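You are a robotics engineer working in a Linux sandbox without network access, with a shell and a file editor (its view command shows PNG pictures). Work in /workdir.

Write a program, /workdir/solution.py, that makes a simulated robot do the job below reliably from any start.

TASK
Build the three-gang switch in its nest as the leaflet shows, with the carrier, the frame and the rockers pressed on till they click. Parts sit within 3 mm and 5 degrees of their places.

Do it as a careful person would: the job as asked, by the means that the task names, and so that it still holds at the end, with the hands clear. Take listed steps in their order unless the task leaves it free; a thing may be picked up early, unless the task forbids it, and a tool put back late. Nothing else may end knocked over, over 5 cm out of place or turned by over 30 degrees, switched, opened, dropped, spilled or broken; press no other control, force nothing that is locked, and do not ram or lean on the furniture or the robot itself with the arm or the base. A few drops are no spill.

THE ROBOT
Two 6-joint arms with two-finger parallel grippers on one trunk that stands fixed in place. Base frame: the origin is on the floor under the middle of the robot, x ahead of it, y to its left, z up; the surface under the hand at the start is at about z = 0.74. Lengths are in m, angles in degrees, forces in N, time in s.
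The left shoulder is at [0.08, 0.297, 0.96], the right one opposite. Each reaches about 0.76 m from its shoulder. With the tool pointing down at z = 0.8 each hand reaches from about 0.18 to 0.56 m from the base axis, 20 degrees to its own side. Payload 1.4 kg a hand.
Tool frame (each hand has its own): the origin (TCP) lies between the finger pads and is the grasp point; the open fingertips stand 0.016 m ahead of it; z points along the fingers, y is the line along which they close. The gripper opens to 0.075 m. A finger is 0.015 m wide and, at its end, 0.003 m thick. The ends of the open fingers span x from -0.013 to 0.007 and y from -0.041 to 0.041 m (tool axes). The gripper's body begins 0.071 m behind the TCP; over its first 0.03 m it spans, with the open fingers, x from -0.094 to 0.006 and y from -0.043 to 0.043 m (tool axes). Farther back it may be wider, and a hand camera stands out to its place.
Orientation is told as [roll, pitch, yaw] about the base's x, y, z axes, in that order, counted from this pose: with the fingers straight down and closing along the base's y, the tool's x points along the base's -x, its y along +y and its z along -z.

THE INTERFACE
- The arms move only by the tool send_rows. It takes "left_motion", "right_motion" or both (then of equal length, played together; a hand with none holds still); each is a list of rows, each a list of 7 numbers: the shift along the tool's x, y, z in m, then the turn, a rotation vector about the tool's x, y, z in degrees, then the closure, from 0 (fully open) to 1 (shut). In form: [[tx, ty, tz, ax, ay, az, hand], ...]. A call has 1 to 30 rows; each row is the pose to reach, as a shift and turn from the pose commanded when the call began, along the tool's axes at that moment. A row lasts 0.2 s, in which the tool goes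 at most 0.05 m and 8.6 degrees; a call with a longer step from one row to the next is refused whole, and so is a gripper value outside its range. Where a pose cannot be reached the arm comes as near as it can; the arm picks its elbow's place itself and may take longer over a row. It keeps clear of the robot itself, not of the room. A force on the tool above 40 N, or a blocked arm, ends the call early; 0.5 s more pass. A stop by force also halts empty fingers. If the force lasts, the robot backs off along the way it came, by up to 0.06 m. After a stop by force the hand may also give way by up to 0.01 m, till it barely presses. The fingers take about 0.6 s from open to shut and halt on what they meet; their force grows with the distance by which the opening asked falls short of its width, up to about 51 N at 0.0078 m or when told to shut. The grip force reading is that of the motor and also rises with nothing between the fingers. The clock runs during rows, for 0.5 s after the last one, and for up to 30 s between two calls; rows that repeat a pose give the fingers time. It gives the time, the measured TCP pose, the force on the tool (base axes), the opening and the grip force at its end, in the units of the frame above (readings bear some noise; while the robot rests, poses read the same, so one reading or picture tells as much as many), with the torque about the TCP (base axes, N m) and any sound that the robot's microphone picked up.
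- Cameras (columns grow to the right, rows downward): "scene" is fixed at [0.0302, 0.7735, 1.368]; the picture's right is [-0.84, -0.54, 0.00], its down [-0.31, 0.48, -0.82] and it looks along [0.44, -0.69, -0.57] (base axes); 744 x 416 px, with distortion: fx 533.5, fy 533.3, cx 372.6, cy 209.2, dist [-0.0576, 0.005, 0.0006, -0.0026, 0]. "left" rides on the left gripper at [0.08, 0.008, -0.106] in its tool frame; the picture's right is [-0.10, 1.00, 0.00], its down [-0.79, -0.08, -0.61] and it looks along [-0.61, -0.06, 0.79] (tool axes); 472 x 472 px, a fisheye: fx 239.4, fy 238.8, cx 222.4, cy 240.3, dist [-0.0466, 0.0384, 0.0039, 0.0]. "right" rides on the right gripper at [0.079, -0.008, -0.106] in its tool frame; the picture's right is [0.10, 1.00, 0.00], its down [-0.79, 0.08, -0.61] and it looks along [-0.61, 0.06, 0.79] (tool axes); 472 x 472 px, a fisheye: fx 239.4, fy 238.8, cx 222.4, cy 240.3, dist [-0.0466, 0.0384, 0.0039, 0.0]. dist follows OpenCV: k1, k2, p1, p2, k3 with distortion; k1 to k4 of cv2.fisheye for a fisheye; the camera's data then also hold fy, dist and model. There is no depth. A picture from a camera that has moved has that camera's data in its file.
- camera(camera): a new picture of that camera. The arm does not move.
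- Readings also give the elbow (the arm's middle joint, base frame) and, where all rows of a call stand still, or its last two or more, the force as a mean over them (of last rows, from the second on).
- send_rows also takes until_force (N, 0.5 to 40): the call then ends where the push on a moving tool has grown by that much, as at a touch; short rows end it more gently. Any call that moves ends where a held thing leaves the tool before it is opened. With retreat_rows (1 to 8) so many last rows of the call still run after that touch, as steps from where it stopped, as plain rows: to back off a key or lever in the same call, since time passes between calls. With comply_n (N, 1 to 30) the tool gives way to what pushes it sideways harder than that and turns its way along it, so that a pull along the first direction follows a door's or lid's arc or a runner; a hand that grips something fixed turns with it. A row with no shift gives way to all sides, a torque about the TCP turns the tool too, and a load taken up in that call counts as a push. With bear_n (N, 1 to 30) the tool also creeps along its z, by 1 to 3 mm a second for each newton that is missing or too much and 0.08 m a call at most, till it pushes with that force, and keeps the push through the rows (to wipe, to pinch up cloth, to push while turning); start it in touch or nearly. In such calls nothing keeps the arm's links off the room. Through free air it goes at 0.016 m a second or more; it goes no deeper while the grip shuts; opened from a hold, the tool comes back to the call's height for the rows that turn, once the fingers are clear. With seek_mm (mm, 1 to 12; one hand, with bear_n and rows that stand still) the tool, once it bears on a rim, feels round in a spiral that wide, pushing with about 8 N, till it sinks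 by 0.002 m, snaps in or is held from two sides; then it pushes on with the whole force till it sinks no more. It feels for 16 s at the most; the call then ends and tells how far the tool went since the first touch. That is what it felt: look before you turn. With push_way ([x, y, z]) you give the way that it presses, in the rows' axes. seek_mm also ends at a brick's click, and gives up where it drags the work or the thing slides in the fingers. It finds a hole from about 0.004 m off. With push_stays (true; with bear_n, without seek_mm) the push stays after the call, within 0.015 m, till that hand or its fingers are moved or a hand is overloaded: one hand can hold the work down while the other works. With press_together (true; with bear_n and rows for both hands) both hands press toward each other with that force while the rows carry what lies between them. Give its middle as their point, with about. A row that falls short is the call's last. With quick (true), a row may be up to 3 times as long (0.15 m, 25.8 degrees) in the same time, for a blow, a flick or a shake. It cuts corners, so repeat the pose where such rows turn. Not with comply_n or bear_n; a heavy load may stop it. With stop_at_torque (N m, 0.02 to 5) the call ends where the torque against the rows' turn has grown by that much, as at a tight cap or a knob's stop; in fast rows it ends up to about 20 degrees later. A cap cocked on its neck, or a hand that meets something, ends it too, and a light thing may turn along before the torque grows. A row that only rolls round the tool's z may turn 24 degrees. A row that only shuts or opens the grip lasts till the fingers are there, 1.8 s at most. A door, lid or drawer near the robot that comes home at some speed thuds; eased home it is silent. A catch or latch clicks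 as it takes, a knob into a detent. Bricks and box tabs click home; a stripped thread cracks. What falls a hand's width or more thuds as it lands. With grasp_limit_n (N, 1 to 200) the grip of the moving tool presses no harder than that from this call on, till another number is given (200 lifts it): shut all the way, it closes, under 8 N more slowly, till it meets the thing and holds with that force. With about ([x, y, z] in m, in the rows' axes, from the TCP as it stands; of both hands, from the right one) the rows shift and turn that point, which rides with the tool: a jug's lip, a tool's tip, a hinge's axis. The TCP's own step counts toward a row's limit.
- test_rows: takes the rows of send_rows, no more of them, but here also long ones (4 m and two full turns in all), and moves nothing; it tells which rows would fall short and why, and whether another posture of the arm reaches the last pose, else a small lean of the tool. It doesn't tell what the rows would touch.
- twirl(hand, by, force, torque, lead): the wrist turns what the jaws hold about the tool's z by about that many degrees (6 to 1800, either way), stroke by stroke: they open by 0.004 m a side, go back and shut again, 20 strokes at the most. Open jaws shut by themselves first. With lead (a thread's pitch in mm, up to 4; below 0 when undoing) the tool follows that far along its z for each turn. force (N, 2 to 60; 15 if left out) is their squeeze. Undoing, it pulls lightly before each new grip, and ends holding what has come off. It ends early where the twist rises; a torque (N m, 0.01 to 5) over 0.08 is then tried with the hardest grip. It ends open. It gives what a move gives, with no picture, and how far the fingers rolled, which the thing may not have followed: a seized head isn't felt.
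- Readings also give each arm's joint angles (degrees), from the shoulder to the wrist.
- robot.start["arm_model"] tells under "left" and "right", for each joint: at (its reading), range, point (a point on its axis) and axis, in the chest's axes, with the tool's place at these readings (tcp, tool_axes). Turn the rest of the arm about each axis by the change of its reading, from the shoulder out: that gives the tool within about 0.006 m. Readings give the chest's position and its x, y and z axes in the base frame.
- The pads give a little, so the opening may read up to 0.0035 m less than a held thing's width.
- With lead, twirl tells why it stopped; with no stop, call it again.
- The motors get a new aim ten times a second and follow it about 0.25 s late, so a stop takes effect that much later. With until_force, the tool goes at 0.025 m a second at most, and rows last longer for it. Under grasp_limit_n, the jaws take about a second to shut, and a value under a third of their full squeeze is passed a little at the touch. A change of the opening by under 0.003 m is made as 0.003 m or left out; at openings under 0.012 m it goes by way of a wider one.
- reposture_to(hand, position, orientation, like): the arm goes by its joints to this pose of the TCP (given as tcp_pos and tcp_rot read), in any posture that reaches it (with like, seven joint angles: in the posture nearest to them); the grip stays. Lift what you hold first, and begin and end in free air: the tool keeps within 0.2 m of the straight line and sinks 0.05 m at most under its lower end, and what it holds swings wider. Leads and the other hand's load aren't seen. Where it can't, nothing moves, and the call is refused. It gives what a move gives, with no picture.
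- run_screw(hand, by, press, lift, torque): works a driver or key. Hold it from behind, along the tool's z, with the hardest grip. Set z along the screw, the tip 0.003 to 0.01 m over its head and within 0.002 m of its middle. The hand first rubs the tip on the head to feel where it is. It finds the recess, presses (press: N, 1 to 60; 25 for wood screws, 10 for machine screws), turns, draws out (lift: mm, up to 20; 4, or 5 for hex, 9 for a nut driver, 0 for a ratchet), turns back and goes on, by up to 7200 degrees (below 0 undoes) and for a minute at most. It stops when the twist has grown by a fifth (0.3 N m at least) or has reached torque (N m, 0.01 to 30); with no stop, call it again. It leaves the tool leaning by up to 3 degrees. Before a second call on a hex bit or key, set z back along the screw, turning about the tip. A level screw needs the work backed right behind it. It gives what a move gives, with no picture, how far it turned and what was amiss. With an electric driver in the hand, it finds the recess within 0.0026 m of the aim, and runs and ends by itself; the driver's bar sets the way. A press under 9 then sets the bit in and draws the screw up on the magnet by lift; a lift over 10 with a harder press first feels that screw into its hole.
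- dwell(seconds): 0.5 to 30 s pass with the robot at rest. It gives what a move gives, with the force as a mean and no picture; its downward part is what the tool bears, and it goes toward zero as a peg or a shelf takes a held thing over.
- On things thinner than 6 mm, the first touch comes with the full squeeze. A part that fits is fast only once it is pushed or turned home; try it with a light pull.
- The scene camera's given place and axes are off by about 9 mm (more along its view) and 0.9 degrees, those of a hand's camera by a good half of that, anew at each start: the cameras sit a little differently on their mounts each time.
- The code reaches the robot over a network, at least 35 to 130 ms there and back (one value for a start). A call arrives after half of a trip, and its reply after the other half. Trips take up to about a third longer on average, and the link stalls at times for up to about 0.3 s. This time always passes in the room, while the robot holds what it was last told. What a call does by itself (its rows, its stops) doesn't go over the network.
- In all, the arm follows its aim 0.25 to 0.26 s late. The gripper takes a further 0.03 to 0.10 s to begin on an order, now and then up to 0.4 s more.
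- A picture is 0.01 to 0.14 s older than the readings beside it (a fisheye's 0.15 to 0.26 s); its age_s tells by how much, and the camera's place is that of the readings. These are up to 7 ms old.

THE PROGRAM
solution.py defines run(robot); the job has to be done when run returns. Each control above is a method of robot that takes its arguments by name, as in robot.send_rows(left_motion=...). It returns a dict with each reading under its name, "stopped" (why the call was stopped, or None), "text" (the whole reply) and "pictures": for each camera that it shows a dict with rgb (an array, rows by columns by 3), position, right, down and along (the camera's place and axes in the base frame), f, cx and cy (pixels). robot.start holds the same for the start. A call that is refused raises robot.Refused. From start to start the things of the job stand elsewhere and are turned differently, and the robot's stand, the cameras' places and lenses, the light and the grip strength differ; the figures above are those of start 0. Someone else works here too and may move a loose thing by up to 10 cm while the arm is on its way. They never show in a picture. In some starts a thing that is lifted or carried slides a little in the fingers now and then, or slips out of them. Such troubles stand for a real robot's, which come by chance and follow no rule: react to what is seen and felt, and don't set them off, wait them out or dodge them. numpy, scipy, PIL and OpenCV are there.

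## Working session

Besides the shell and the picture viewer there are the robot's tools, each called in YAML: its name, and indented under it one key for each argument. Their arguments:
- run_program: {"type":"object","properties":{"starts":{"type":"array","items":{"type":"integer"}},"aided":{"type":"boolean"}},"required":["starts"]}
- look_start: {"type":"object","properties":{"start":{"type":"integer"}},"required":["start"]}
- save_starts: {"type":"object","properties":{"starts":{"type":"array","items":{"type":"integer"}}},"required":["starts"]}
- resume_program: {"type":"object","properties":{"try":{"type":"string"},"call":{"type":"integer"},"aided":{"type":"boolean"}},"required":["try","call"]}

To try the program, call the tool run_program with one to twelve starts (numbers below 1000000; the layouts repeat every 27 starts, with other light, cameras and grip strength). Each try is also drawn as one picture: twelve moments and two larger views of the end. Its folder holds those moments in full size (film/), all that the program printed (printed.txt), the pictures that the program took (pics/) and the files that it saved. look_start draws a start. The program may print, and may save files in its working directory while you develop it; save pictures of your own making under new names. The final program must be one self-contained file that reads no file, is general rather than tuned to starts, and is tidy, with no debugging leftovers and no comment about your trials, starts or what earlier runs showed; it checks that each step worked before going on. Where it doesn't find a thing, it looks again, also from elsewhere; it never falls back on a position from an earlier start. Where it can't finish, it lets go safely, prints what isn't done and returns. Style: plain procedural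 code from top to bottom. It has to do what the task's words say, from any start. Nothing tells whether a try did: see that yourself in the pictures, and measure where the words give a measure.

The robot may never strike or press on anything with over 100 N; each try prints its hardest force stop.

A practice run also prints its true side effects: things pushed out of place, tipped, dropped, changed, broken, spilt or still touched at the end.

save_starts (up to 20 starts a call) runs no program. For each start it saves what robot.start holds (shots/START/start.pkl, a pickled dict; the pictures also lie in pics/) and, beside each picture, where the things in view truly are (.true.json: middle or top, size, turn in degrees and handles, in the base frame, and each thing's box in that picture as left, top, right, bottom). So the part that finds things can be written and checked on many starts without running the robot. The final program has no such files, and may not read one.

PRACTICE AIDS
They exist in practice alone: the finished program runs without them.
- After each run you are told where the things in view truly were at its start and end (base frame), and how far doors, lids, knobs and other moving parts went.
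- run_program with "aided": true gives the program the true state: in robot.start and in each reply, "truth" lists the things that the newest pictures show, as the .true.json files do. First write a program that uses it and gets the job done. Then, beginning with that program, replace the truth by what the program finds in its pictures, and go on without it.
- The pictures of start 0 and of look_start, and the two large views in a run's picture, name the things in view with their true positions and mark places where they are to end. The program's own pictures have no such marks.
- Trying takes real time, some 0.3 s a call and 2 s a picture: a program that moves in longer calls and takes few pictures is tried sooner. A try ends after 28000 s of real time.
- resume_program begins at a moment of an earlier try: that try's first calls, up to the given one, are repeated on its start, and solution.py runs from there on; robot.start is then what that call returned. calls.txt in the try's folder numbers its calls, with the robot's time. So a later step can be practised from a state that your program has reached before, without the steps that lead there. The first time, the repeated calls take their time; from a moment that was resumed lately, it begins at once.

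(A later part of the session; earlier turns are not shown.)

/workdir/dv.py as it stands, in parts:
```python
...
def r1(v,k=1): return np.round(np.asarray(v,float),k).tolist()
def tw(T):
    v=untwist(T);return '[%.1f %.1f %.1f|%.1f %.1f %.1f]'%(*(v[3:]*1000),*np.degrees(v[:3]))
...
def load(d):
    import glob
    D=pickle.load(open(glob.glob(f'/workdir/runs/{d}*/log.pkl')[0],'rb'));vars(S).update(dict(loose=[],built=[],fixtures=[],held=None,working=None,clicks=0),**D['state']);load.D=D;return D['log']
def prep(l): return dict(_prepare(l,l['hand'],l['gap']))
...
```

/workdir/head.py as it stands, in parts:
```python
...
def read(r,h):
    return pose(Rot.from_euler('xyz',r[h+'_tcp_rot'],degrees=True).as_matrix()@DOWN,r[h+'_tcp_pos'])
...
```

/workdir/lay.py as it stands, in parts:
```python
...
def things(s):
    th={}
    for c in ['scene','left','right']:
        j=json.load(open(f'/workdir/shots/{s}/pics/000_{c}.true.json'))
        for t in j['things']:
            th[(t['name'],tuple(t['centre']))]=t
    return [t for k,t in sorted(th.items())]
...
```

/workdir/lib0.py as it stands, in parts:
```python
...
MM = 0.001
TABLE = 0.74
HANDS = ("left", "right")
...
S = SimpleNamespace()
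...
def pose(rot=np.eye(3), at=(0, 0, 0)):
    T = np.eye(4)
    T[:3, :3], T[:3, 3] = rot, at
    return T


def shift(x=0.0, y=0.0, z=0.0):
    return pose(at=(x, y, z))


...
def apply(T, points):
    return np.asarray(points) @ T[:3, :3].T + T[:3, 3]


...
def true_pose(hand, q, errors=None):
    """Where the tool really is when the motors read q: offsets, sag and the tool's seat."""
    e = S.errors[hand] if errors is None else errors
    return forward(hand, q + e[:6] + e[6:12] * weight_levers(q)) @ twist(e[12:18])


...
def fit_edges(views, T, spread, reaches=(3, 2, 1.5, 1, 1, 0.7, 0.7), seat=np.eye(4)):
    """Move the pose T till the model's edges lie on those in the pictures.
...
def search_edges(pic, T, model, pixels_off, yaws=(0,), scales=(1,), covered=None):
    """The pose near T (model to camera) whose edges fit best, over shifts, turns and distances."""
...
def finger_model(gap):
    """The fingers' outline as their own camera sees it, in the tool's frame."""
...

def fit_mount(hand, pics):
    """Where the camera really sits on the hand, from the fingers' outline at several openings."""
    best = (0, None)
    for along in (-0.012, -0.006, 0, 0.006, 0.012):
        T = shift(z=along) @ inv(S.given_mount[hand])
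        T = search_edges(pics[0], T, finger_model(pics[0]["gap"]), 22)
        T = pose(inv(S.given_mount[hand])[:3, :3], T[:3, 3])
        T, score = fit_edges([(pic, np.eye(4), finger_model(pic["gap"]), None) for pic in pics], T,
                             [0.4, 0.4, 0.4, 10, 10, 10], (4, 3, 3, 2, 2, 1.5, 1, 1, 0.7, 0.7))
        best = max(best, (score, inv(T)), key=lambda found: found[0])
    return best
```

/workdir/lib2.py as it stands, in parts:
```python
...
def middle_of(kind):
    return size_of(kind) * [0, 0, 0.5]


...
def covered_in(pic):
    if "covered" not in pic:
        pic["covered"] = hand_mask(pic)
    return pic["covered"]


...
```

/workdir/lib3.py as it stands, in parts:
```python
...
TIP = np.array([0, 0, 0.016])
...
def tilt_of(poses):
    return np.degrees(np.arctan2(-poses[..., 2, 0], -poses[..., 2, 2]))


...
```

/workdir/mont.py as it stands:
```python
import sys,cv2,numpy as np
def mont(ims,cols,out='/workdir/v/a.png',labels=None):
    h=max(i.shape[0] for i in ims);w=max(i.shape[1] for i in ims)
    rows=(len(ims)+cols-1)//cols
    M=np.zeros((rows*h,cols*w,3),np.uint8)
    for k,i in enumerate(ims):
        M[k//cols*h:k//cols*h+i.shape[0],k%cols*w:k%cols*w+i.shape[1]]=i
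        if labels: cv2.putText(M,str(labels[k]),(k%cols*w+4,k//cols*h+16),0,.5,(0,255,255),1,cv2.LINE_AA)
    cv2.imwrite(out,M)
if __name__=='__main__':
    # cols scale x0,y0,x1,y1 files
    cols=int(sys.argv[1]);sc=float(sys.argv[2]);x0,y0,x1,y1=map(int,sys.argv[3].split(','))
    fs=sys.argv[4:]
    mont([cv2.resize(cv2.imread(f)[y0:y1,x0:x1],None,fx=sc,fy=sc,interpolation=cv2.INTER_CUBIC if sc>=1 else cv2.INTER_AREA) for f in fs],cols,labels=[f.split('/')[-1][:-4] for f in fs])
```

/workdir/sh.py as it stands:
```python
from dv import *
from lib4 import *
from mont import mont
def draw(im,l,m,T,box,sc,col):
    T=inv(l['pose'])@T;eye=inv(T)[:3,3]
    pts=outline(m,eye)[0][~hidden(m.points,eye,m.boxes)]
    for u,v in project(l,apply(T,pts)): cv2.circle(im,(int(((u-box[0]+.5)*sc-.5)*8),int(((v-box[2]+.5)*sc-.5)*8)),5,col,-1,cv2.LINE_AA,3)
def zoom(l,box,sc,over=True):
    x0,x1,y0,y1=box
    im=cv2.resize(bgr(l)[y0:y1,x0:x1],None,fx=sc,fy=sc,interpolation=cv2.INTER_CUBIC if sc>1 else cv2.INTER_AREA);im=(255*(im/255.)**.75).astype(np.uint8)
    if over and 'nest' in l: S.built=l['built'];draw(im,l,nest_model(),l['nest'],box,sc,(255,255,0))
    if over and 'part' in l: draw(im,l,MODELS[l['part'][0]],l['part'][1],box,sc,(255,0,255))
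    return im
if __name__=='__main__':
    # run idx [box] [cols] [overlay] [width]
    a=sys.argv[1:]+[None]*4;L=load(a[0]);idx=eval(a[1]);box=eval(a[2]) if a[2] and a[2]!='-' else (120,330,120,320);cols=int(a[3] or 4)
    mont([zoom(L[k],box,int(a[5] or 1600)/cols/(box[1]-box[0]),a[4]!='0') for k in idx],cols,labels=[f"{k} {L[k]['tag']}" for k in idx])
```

View /workdir/v/a.png

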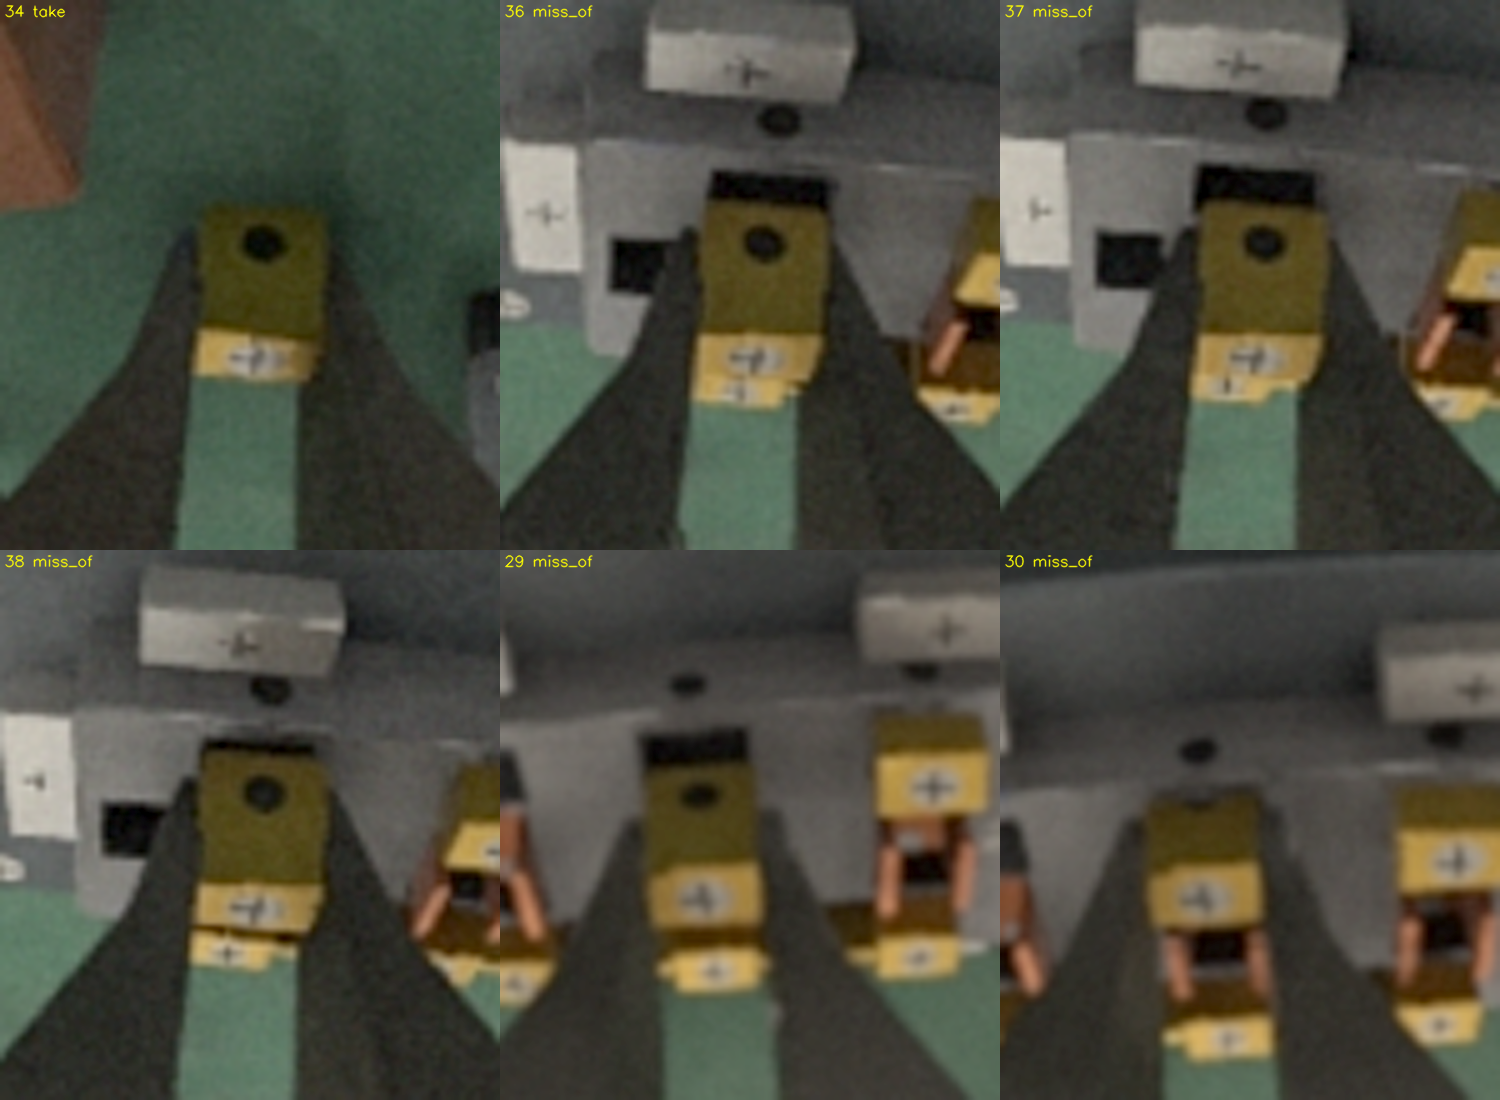

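```bash
cd /workdir; cat > t15.py <<'E'
from dv import *
from lib4 import *
L=load('022')
for k,l in enumerate(L):
    if 'part' not in l or l['tag'] not in('take','look_at'): continue
    p=prep(l);kind,T=l['part']
    tool=true_pose(p['hand'],p['q'])
    out=[]
    for dz in (-.008,-.004,0,.004,.008):
        eye=p['pose'][:3,3];c=apply(T,middle_of(kind));way=(c-eye)/-(c-eye)[2]
        T0=shift(*way*-dz)@T
        F,s=fit_edges([(p,p['pose'],MODELS[kind],covered_in(p))],T0,(.3,.3,1,6,6,6),(2,1.5,1,1,.7,.7))
        out.append('%.1f(%.2f)'%((F[2,3]-TABLE)/MM,s))
    print(k,l['tag'],kind,p['hand'],'tilt %.0f'%tilt_of(tool),'tip z %.1f'%((apply(tool,TIP)[2]-TABLE)/MM),'tip in part',r1(apply(inv(T)@tool,TIP)/MM),out)
E
python t15.py
```

```text
3 look_at contact left tilt 0 tip z 63.8 tip in part [-32.1, -28.9, 63.8] ['1.1(0.65)', '1.6(0.65)', '2.1(0.65)', '2.6(0.65)', '3.1(0.65)']
4 take contact left tilt 21 tip z 34.6 tip in part [-1.8, -4.2, 34.5] ['-0.4(0.69)', '-0.0(0.69)', '0.3(0.69)', '0.7(0.69)', '1.0(0.69)']
5 take contact left tilt 21 tip z 11.6 tip in part [-0.4, -2.8, 11.6] ['-1.6(0.73)', '-1.1(0.73)', '-0.5(0.73)', '-0.0(0.73)', '0.5(0.72)']
11 look_at contact left tilt 28 tip z 74.0 tip in part [-16.5, 1.1, 74.0] ['-0.7(0.74)', '-0.2(0.74)', '0.3(0.75)', '0.7(0.75)', '1.1(0.74)']
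12 take contact left tilt 24 tip z 38.5 tip in part [-4.4, -2.3, 38.4] ['0.5(0.79)', '0.7(0.80)', '1.0(0.80)', '1.2(0.79)', '1.4(0.80)']
13 take contact left tilt 24 tip z 12.7 tip in part [-2.9, 0.3, 12.4] ['0.1(0.67)', '0.6(0.68)', '1.3(0.68)', '1.6(0.67)', '1.9(0.68)']
19 look_at terminal left tilt 0 tip z 66.8 tip in part [-40.5, -0.9, 66.8] ['-7.6(0.68)', '-6.1(0.68)', '-4.6(0.68)', '-3.1(0.67)', '-1.5(0.66)']
20 take terminal left tilt 12 tip z 32.3 tip in part [-0.9, -5.3, 32.4] ['-0.9(0.80)', '-0.5(0.80)', '-0.1(0.80)', '0.2(0.80)', '0.6(0.80)']
21 take terminal left tilt 12 tip z 11.8 tip in part [-0.4, -4.4, 11.8] ['0.2(0.79)', '0.7(0.79)', '1.0(0.80)', '1.4(0.80)', '1.7(0.79)']
26 look_at terminal left tilt 13 tip z 72.7 tip in part [2.0, -29.7, 72.7] ['-0.9(0.69)', '-0.1(0.70)', '0.7(0.70)', '1.4(0.70)', '2.4(0.70)']
27 take terminal left tilt 15 tip z 31.6 tip in part [-0.3, -2.0, 31.6] ['-0.9(0.77)', '-0.4(0.77)', '0.1(0.77)', '0.6(0.77)', '1.1(0.76)']
28 take terminal left tilt 15 tip z 9.7 tip in part [-0.4, -3.4, 9.6] ['-0.3(0.72)', '0.4(0.72)', '1.0(0.73)', '1.5(0.73)', '2.1(0.72)']
32 look_at terminal right tilt 28 tip z 85.6 tip in part [-8.0, -20.1, 85.7] ['-0.8(0.75)', '-0.3(0.76)', '0.3(0.76)', '0.7(0.76)', '1.2(0.76)']
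33 take terminal right tilt 26 tip z 23.9 tip in part [4.8, 0.8, 23.6] ['1.7(0.79)', '2.0(0.80)', '2.3(0.80)', '2.5(0.80)', '2.8(0.80)']
34 take terminal right tilt 27 tip z 15.9 tip in part [0.3, -9.5, 16.1] ['-1.6(0.65)', '-1.3(0.65)', '-0.9(0.65)', '-0.6(0.66)', '-0.2(0.64)']
```

```bash
cd /workdir; cat > t15.py <<'E'
from sh import *
L=load('022')
ims=[]
for k in (28,33,34,32):
    l=L[k];box=(100,350,130,380);im=zoom(l,box,3,False)
    draw(im,l,finger_model(l['gap']),l['pose']@inv(S.mount[l['hand']]),box,3,(0,255,255));ims.append(im)
mont(ims,2)
for h in HANDS: print(h,tw(inv(S.given_mount[h])@S.mount[h]),r1(S.mount[h][:3,3]/MM),r1(S.errors[h]/ERROR_SPREAD))
E
python t15.py
```

```text
left [0.2 1.1 1.2|0.6 0.2 -0.5] [78.3, 8.3, -106.2] [0.9, -0.0, -0.1, -0.5, -0.5, -0.7, 0.0, 0.3, -0.0, 0.3, -0.4, -0.0, 0.2, -0.6, 0.1, 0.5, 0.1, -0.7]
right [-2.8 -9.9 8.7|0.1 -0.5 0.0] [81.3, -10.9, -94.2] [-1.3, -0.2, 0.1, 1.5, 0.2, -0.9, 0.0, 0.2, 0.1, 0.7, -0.1, -0.0, -0.6, -0.3, -0.2, -2.2, 0.2, -3.3]
```

View /workdir/v/a.png

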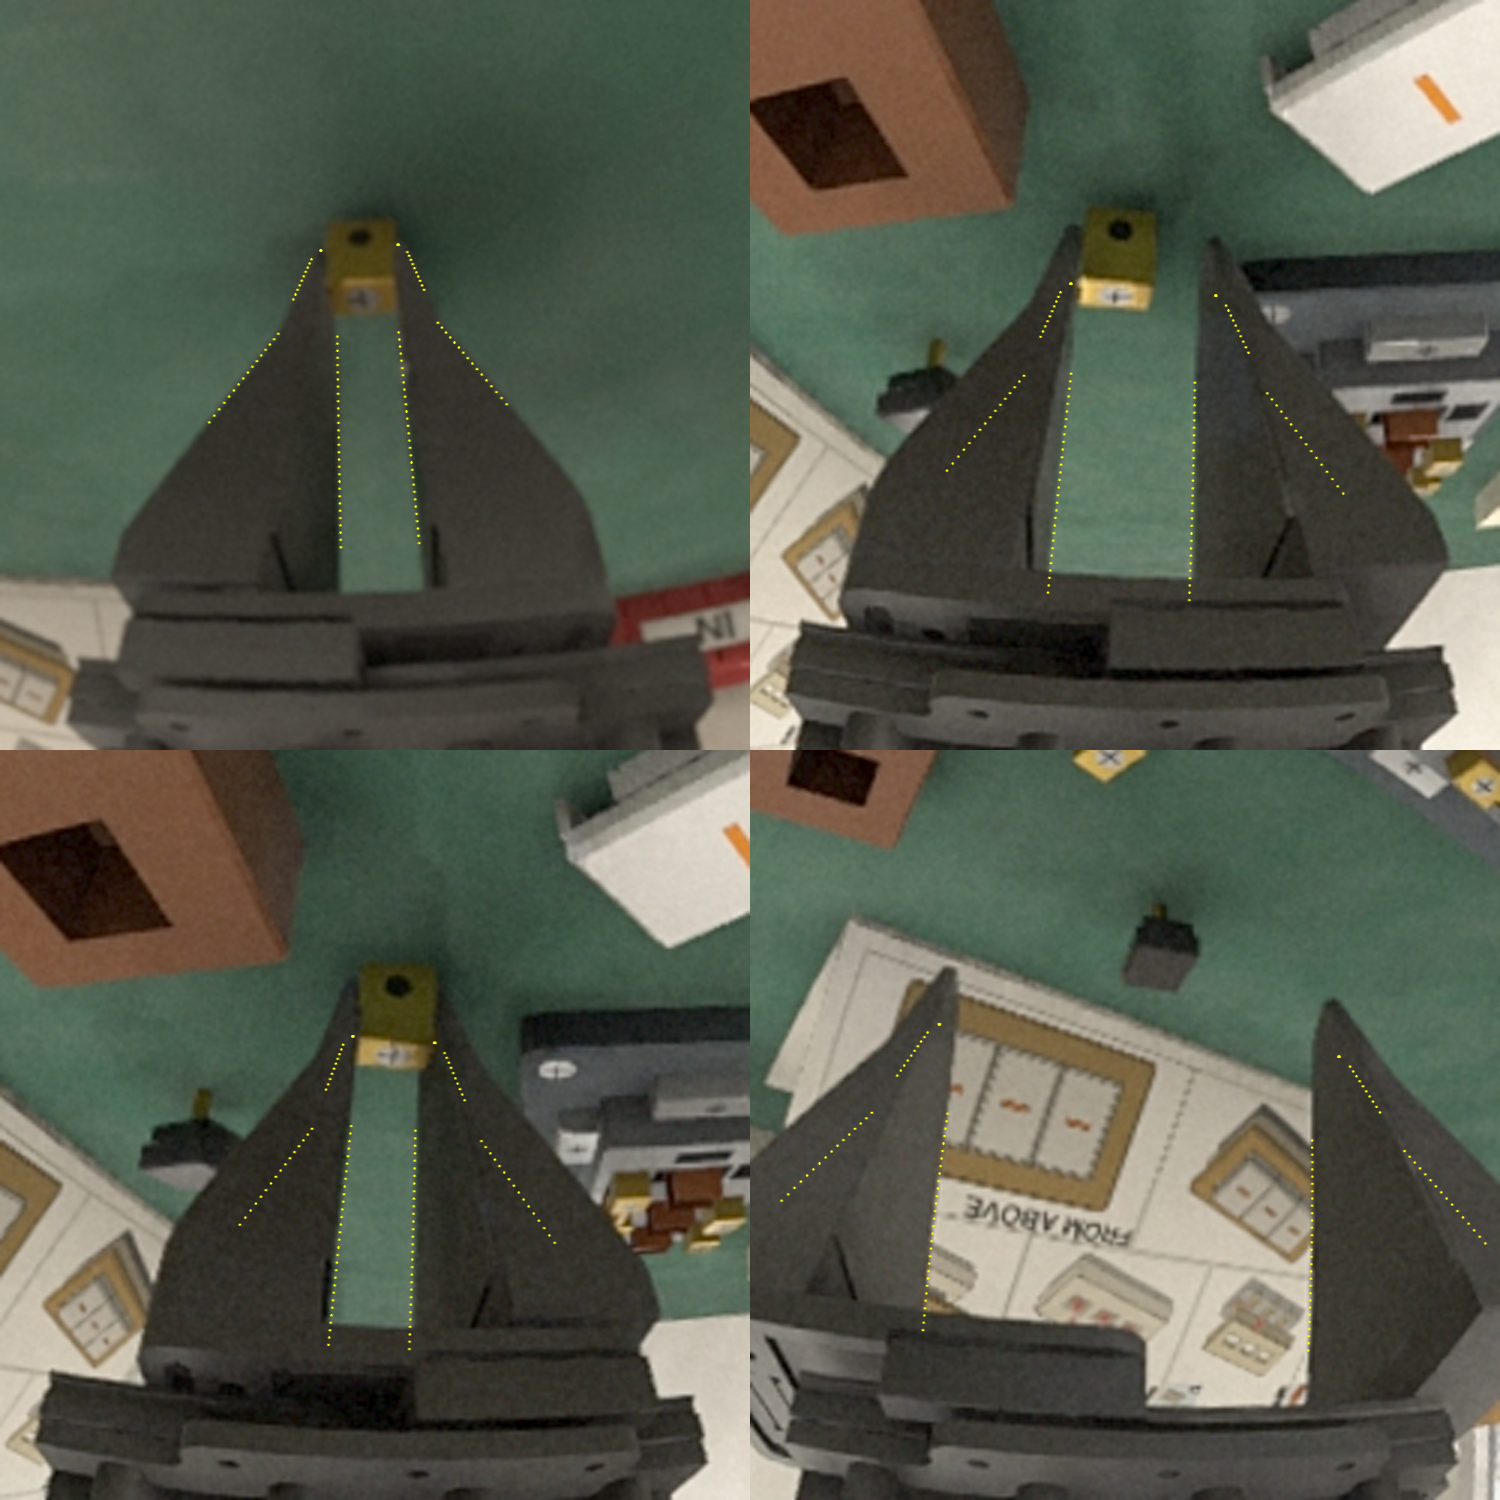

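```bash
cd /workdir; cat dev.py | head -40; ls runs; cat > t15.py <<'E'
from sh import *
import glob,pickle
ims=[]
for d in sorted(glob.glob('runs/009*'))+['runs/011_start18']:
    D=pickle.load(open(d+'/log.pkl','rb'));vars(S).update(D['state'])
    for h in HANDS:
        P=[l for l in D['log'] if l.get('tag')=='finger' and l['hand']==h]
        print(d,h,tw(inv(S.given_mount[h])@S.mount[h]))
        l=P[0];box=(60,400,110,370);im=zoom(l,box,1.17,False)
        l['pose']=S.mount[h];draw(im,l,finger_model(l['gap']),np.eye(4),box,1.17,(0,255,255));ims.append(im)
mont(ims,4)
E
python t15.py
```

```text
import pickle,sys,time,traceback
import numpy as np
from lib0 import S
LOG=[]
def keep(pic,**k):
    LOG.append(dict({a:b for a,b in pic.items() if a not in('dx','dy')},**k))
def dump():
    st={k:v for k,v in S.robot.start.items()}
    pickle.dump(dict(start=st,log=LOG),open('log.pkl','wb'))
class Fake:
    def __init__(s,start): s.start=start
def r1(v,k=1): return np.round(np.asarray(v,float),k).tolist()
def load(d,tag=None):
    import lib0
    D=pickle.load(open(f'/workdir/runs/{d}/log.pkl','rb'))
    lib0.start_up(Fake(D['start']))
    return [l for l in D['log'] if tag is None or l.get('tag')==tag]
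def prep(l):
    import lib0
    return lib0.prepare(l,l['hand'],l['gap'])
def bgr(p): return np.ascontiguousarray(p['rgb'][...,::-1])
def state():
    return {k:v for k,v in vars(S).items() if k not in('robot','reply','survey')}
def dump():
    st={k:v for k,v in S.robot.start.items()}
    pickle.dump(dict(start=st,log=LOG,state=state()),open('log.pkl','wb'))
def load(d,tag=None):
    import lib0
    D=pickle.load(open(f'/workdir/runs/{d}/log.pkl','rb'))
    lib0.start_up(Fake(D['start']))
    vars(S).update(D.get('state',{}))
    return [l for l in D['log'] if tag is None or l.get('tag')==tag]
def resume(robot,d):
    import lib0
    D=pickle.load(open(f'/workdir/runs/{d}/log.pkl','rb'))
    vars(S).update(D['state']);S.robot=robot;S.reply=D.get('reply') or D['start'];S.start0=D['start']
def dump():
    st=getattr(S,'start0',None) or dict(S.robot.start)
    pickle.dump(dict(start=st,log=LOG,state={k:v for k,v in state().items() if k!='start0'},reply={k:v for k,v in S.reply.items() if k!='pictures'}),open('log.pkl','wb'))
def tw(T): 
002_start13
004_start0
005_start27
005_start3
006_start27
006_start3
007_start27
008_start27
009_start10
009_start13
009_start18
009_start23
009_start5
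009_start7
010_start7
011_start18
012_start18
013_start18
014_start18
015_start18
016_start18
017_start18
018_start18
019_start18
020_start18
021_start18
022_start18Traceback (most recent call last):
  File "/workdir/t15.py", line 5, in <module>
    D=pickle.load(open(d+'/log.pkl','rb'));vars(S).update(D['state'])
                                                          ~^^^^^^^^^
KeyError: 'state'
```

View /workdir/v/a.png

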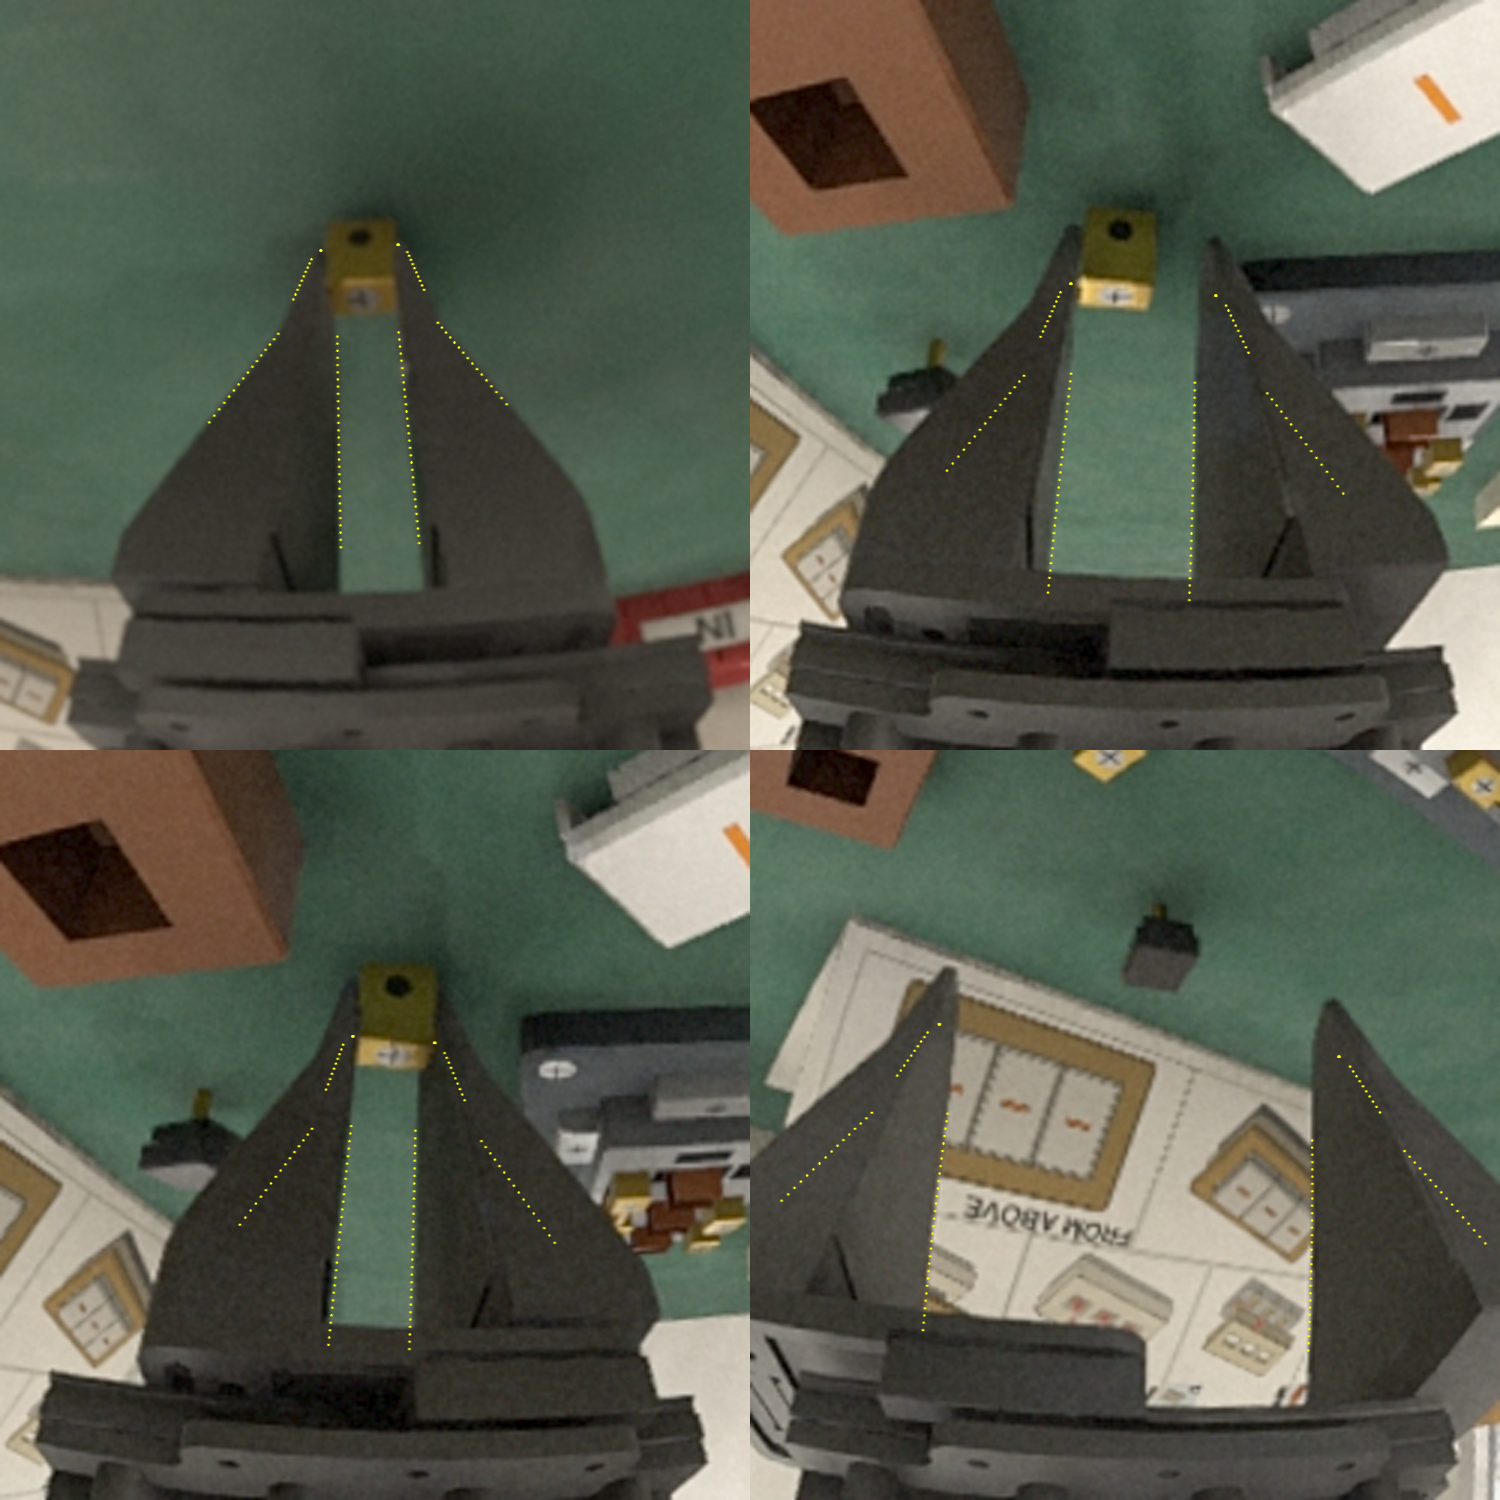

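```bash
cd /workdir; cat > t15.py <<'E'
from sh import *
import glob,pickle,dev,os
ims=[]
for d in sorted(os.listdir('runs')):
    if not d.startswith(('009','011')): continue
    L=dev.load(d)
    for h in HANDS:
        P=[prep(l) for l in L if l.get('tag')=='finger' and l['hand']==h]
        s,M=fit_mount(h,P)
        print(d,h,len(P),'%.2f'%s,tw(inv(S.given_mount[h])@M))
        l=P[0];box=(60,400,110,370);im=zoom(l,box,1.17,False)
        l['pose']=M;draw(im,l,finger_model(l['gap']),np.eye(4),box,1.17,(0,255,255));ims.append(im)
mont(ims,4)
E
python t15.py
```

```text
009_start10 left 3 0.81 [-3.1 -3.5 8.7|0.6 0.2 -0.0]
009_start10 right 3 0.83 [1.3 -2.1 4.8|0.6 -0.3 0.5]
009_start13 left 3 0.84 [-6.8 3.5 4.1|0.2 0.2 -0.2]
009_start13 right 3 0.86 [4.9 -0.4 4.4|0.8 0.1 0.3]
009_start18 left 3 0.82 [-0.1 0.9 1.2|0.4 0.3 -0.5]
009_start18 right 3 0.85 [-3.9 2.6 3.9|0.4 -0.3 0.2]
009_start23 left 3 0.86 [-1.5 1.2 -1.6|0.5 0.6 -0.1]
009_start23 right 3 0.74 [-5.3 -4.3 18.7|0.7 -0.6 0.2]
009_start5 left 3 0.81 [-2.2 -0.2 6.2|0.2 0.0 0.2]
009_start5 right 3 0.78 [-5.1 -0.2 0.5|-0.2 -0.6 0.0]
009_start7 left 3 0.82 [5.7 3.1 -3.3|0.2 -0.0 -0.1]
009_start7 right 3 0.84 [-1.8 -0.6 5.0|-0.0 0.1 0.1]
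011_start18 left 3 0.83 [0.2 1.1 1.2|0.6 0.2 -0.5]
011_start18 right 3 0.48 [-2.8 -9.9 8.7|0.1 -0.5 0.0]
```

View /workdir/v/a.png

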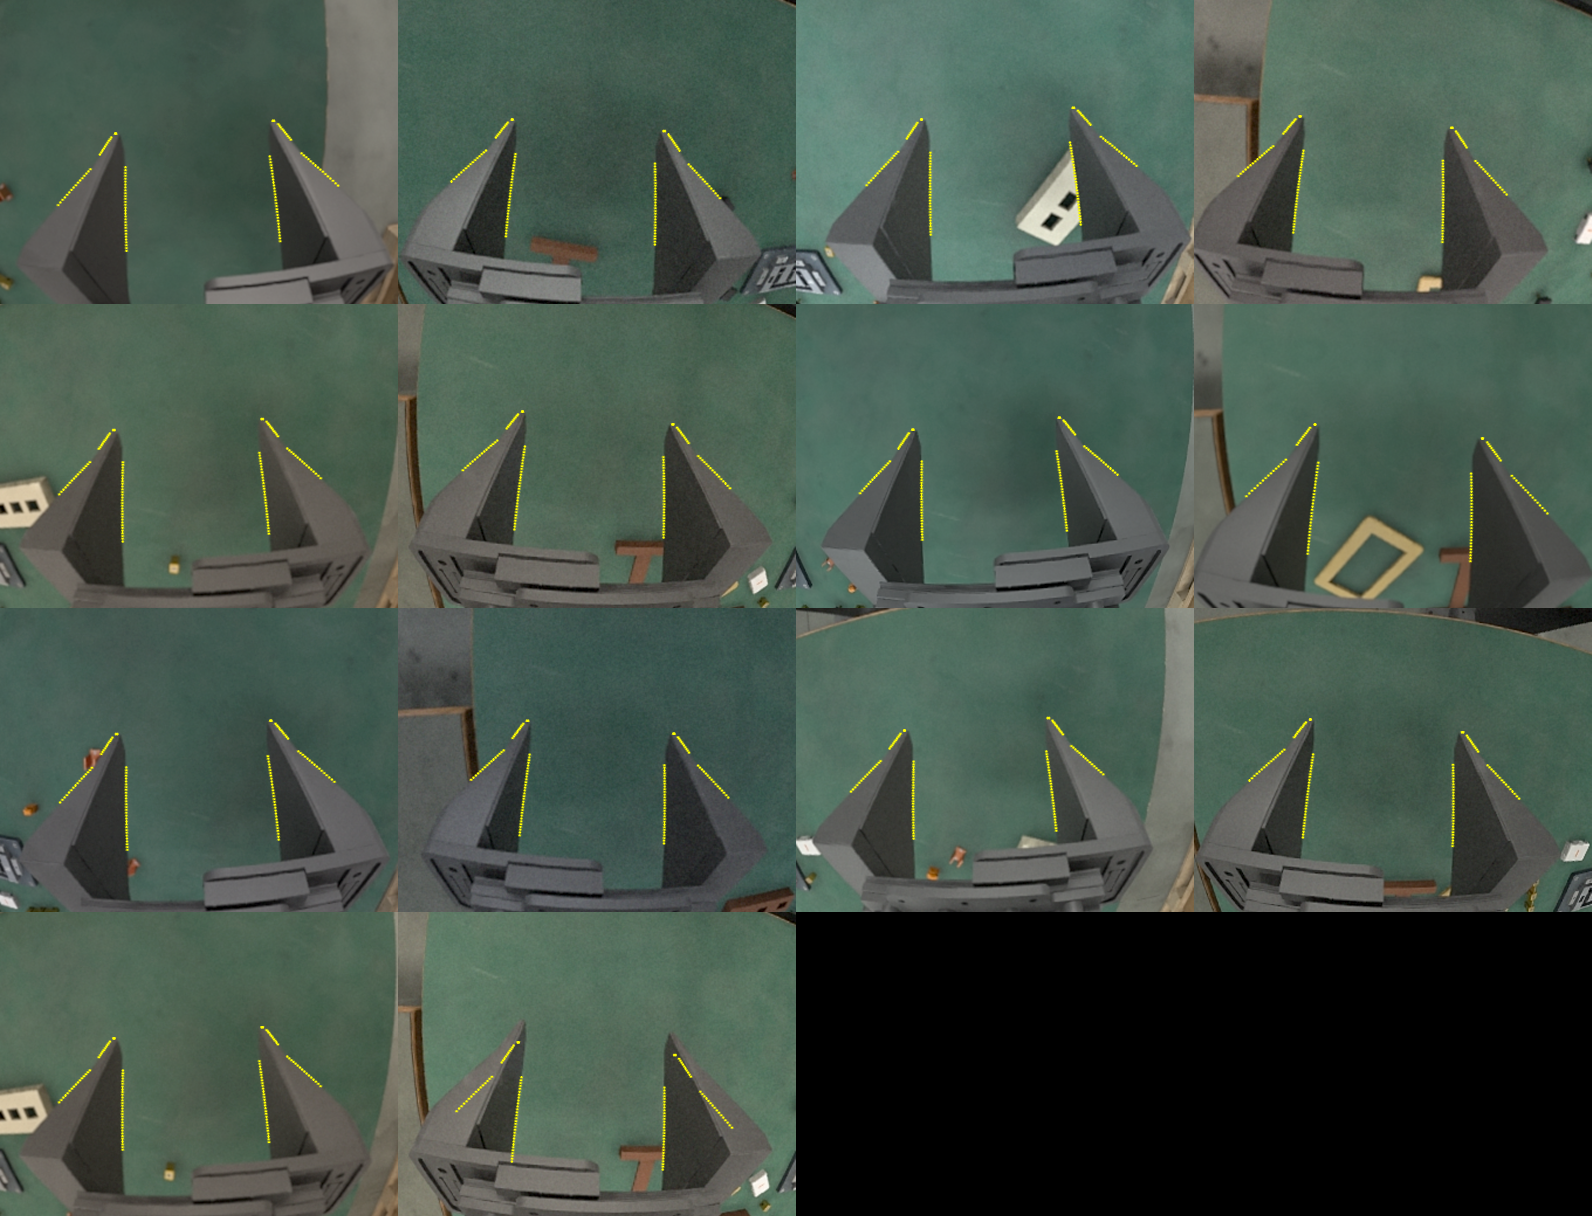

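```bash
cd /workdir; python - <<'E'
s=open('lib0.py').read()
i=s.index('def fit_mount')
s=s[:i]+'''def fit_mount(hand, pics):
    """Where the camera really sits on the hand, from the fingers' outline at several openings."""
    views = [(pic, np.eye(4), finger_model(pic["gap"]), None) for pic in pics]
    by_hue = [(dict(pic, dx=pic["dx"][..., [1, 1]], dy=pic["dy"][..., [1, 1]]), *rest) for pic, *rest in views]
    given, spread, best = inv(S.given_mount[hand]), (0.4, 0.4, 0.4, 10, 10, 10), (0, None)
    for along, (pic, _, model, _) in itertools.product(np.arange(-0.018, 0.013, 0.006), by_hue[::2]):
        T = pose(given[:3, :3], search_edges(pic, shift(z=along) @ given, model, 26)[:3, 3])
        best = max(best, fit_edges(by_hue, T, spread, (4, 3, 3, 2, 2, 1.5))[::-1], key=lambda found: found[0])
    T, score = fit_edges(views, best[1], spread, (1.5, 1, 1, 0.7, 0.7))
    return score, inv(T)
'''
open('lib0.py','w').write(s)
E
time python t15.py
```

```text
009_start10 left 3 0.81 [-3.2 -3.2 8.7|0.7 0.3 -0.0]
009_start10 right 3 0.83 [1.4 -1.6 4.7|0.8 -0.3 0.6]
009_start13 left 3 0.84 [-6.9 3.6 4.1|0.3 0.2 -0.2]
009_start13 right 3 0.86 [4.9 0.2 4.3|1.0 0.1 0.3]
009_start18 left 3 0.82 [-0.3 1.2 1.1|0.6 0.4 -0.6]
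009_start18 right 3 0.85 [-3.7 2.7 3.9|0.4 -0.4 0.2]
009_start23 left 3 0.87 [-1.8 1.5 -1.6|0.6 0.7 -0.1]
009_start23 right 3 0.75 [-5.0 -4.0 18.6|0.8 -0.7 0.2]
009_start5 left 3 0.81 [-2.2 -0.1 6.2|0.2 0.0 0.3]
009_start5 right 3 0.79 [-4.7 -0.4 0.5|-0.3 -0.7 0.1]
009_start7 left 3 0.82 [5.6 3.3 -3.3|0.3 -0.0 -0.1]
009_start7 right 3 0.84 [-1.8 -0.5 5.0|0.0 0.1 0.1]
011_start18 left 3 0.83 [-0.0 1.4 1.1|0.7 0.3 -0.6]
011_start18 right 3 0.86 [-3.9 2.8 3.9|0.5 -0.4 0.2]
real	0m7.499s
user	0m7.417s
sys	0m0.252s
```

```bash
cd /workdir; cat lay.py; python - <<'E'
from lay import things
for t in things(18): print({k:v for k,v in t.items() if k in('name','centre','size','yaw')})
E
grep -n "NAME" dims.py | head -3; cat mont.py
```

```text
import json,glob,pickle,numpy as np
def things(s):
    th={}
    for c in ['scene','left','right']:
        j=json.load(open(f'/workdir/shots/{s}/pics/000_{c}.true.json'))
        for t in j['things']:
            th[(t['name'],tuple(t['centre']))]=t
    return [t for k,t in sorted(th.items())]
if __name__=='__main__':
  for s in list(range(31))+[54,55,1000,2000]:
    th=things(s)
    d=[(min(np.hypot(t['centre'][0]-.06,t['centre'][1]-y) for y in (.3,-.3)),t['name'].split()[-1]) for t in th]
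    d.sort(reverse=True)
    f=[t for t in th if t['name']=='gold frame'][0]
    print(s,len(th),' '.join(f'{n}:{a:.3f}' for a,n in d[:5]),'| min %.2f'%d[-1][0],'| frame',f['centre'],f['tilt'],f['foot_top_z'], [ (t['name'],t['tilt'],t['foot_top_z']) for t in th if t['name']!='gold frame' and (t['tilt'] or t['foot_top_z'][0]!=0.74)])
{'name': 'common bar', 'centre': [0.498, 0.199, 0.749], 'size': [0.072, 0.009, 0.018], 'yaw': 39.0}
{'name': 'gold frame', 'centre': [0.512, -0.213, 0.744], 'size': [0.118, 0.072, 0.009], 'yaw': -140.0}
{'name': 'neon lamp block', 'centre': [0.425, 0.092, 0.749], 'size': [0.008, 0.014, 0.018], 'yaw': -15.0}
{'name': 'plunger toggle', 'centre': [0.387, -0.088, 0.753], 'size': [0.024, 0.02, 0.026], 'yaw': -50.0}
{'name': 'plunger toggle', 'centre': [0.625, -0.279, 0.753], 'size': [0.024, 0.02, 0.026], 'yaw': -160.0}
{'name': 'plunger toggle', 'centre': [0.65, -0.013, 0.753], 'size': [0.024, 0.02, 0.026], 'yaw': 17.0}
{'name': 'screw terminal', 'centre': [0.488, 0.373, 0.749], 'size': [0.014, 0.01, 0.018], 'yaw': 169.0}
{'name': 'screw terminal', 'centre': [0.541, 0.411, 0.749], 'size': [0.014, 0.01, 0.018], 'yaw': -100.0}
{'name': 'screw terminal', 'centre': [0.588, -0.064, 0.749], 'size': [0.014, 0.01, 0.018], 'yaw': -15.0}
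{'name': 'seesaw contact', 'centre': [0.352, -0.023, 0.749], 'size': [0.012, 0.021, 0.018], 'yaw': 143.0}
{'name': 'seesaw contact', 'centre': [0.439, 0.272, 0.749], 'size': [0.012, 0.021, 0.018], 'yaw': 119.0}
{'name': 'seesaw contact', 'centre': [0.613, 0.186, 0.749], 'size': [0.012, 0.021, 0.018], 'yaw': -31.0}
{'name': 'toggle carrier', 'centre': [0.399, 0.18, 0.749], 'size': [0.109, 0.057, 0.018], 'yaw': -85.0}
{'name': 'white rocker', 'centre': [0.376, 0.021, 0.746], 'size': [0.029, 0.044, 0.012], 'yaw': -89.0}
{'name': 'white rocker', 'centre': [0.531, -0.107, 0.746], 'size': [0.029, 0.044, 0.012], 'yaw': 128.0}
{'name': 'white rocker', 'centre': [0.739, -0.214, 0.746], 'size': [0.029, 0.044, 0.012], 'yaw': -38.0}
17:NAME=dict(bar='common bar',contact='seesaw contact',terminal='screw terminal',lamp='neon lamp block',toggle='plunger toggle',rocker='white rocker',carrier='toggle carrier',frame='gold frame')
21:    t=min([t for t in things(s) if t['name']==NAME[name]],key=lambda t:np.hypot(t['centre'][0]-xy[0],t['centre'][1]-xy[1]))
import sys,cv2,numpy as np
def mont(ims,cols,out='/workdir/v/a.png',labels=None):
    h=max(i.shape[0] for i in ims);w=max(i.shape[1] for i in ims)
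    rows=(len(ims)+cols-1)//cols
    M=np.zeros((rows*h,cols*w,3),np.uint8)
    for k,i in enumerate(ims):
        M[k//cols*h:k//cols*h+i.shape[0],k%cols*w:k%cols*w+i.shape[1]]=i
        if labels: cv2.putText(M,str(labels[k]),(k%cols*w+4,k//cols*h+16),0,.5,(0,255,255),1,cv2.LINE_AA)
    cv2.imwrite(out,M)
if __name__=='__main__':
    # cols scale x0,y0,x1,y1 files
    cols=int(sys.argv[1]);sc=float(sys.argv[2]);x0,y0,x1,y1=map(int,sys.argv[3].split(','))
    fs=sys.argv[4:]
    mont([cv2.resize(cv2.imread(f)[y0:y1,x0:x1],None,fx=sc,fy=sc,interpolation=cv2.INTER_CUBIC if sc>=1 else cv2.INTER_AREA) for f in fs],cols,labels=[f.split('/')[-1][:-4] for f in fs])
```

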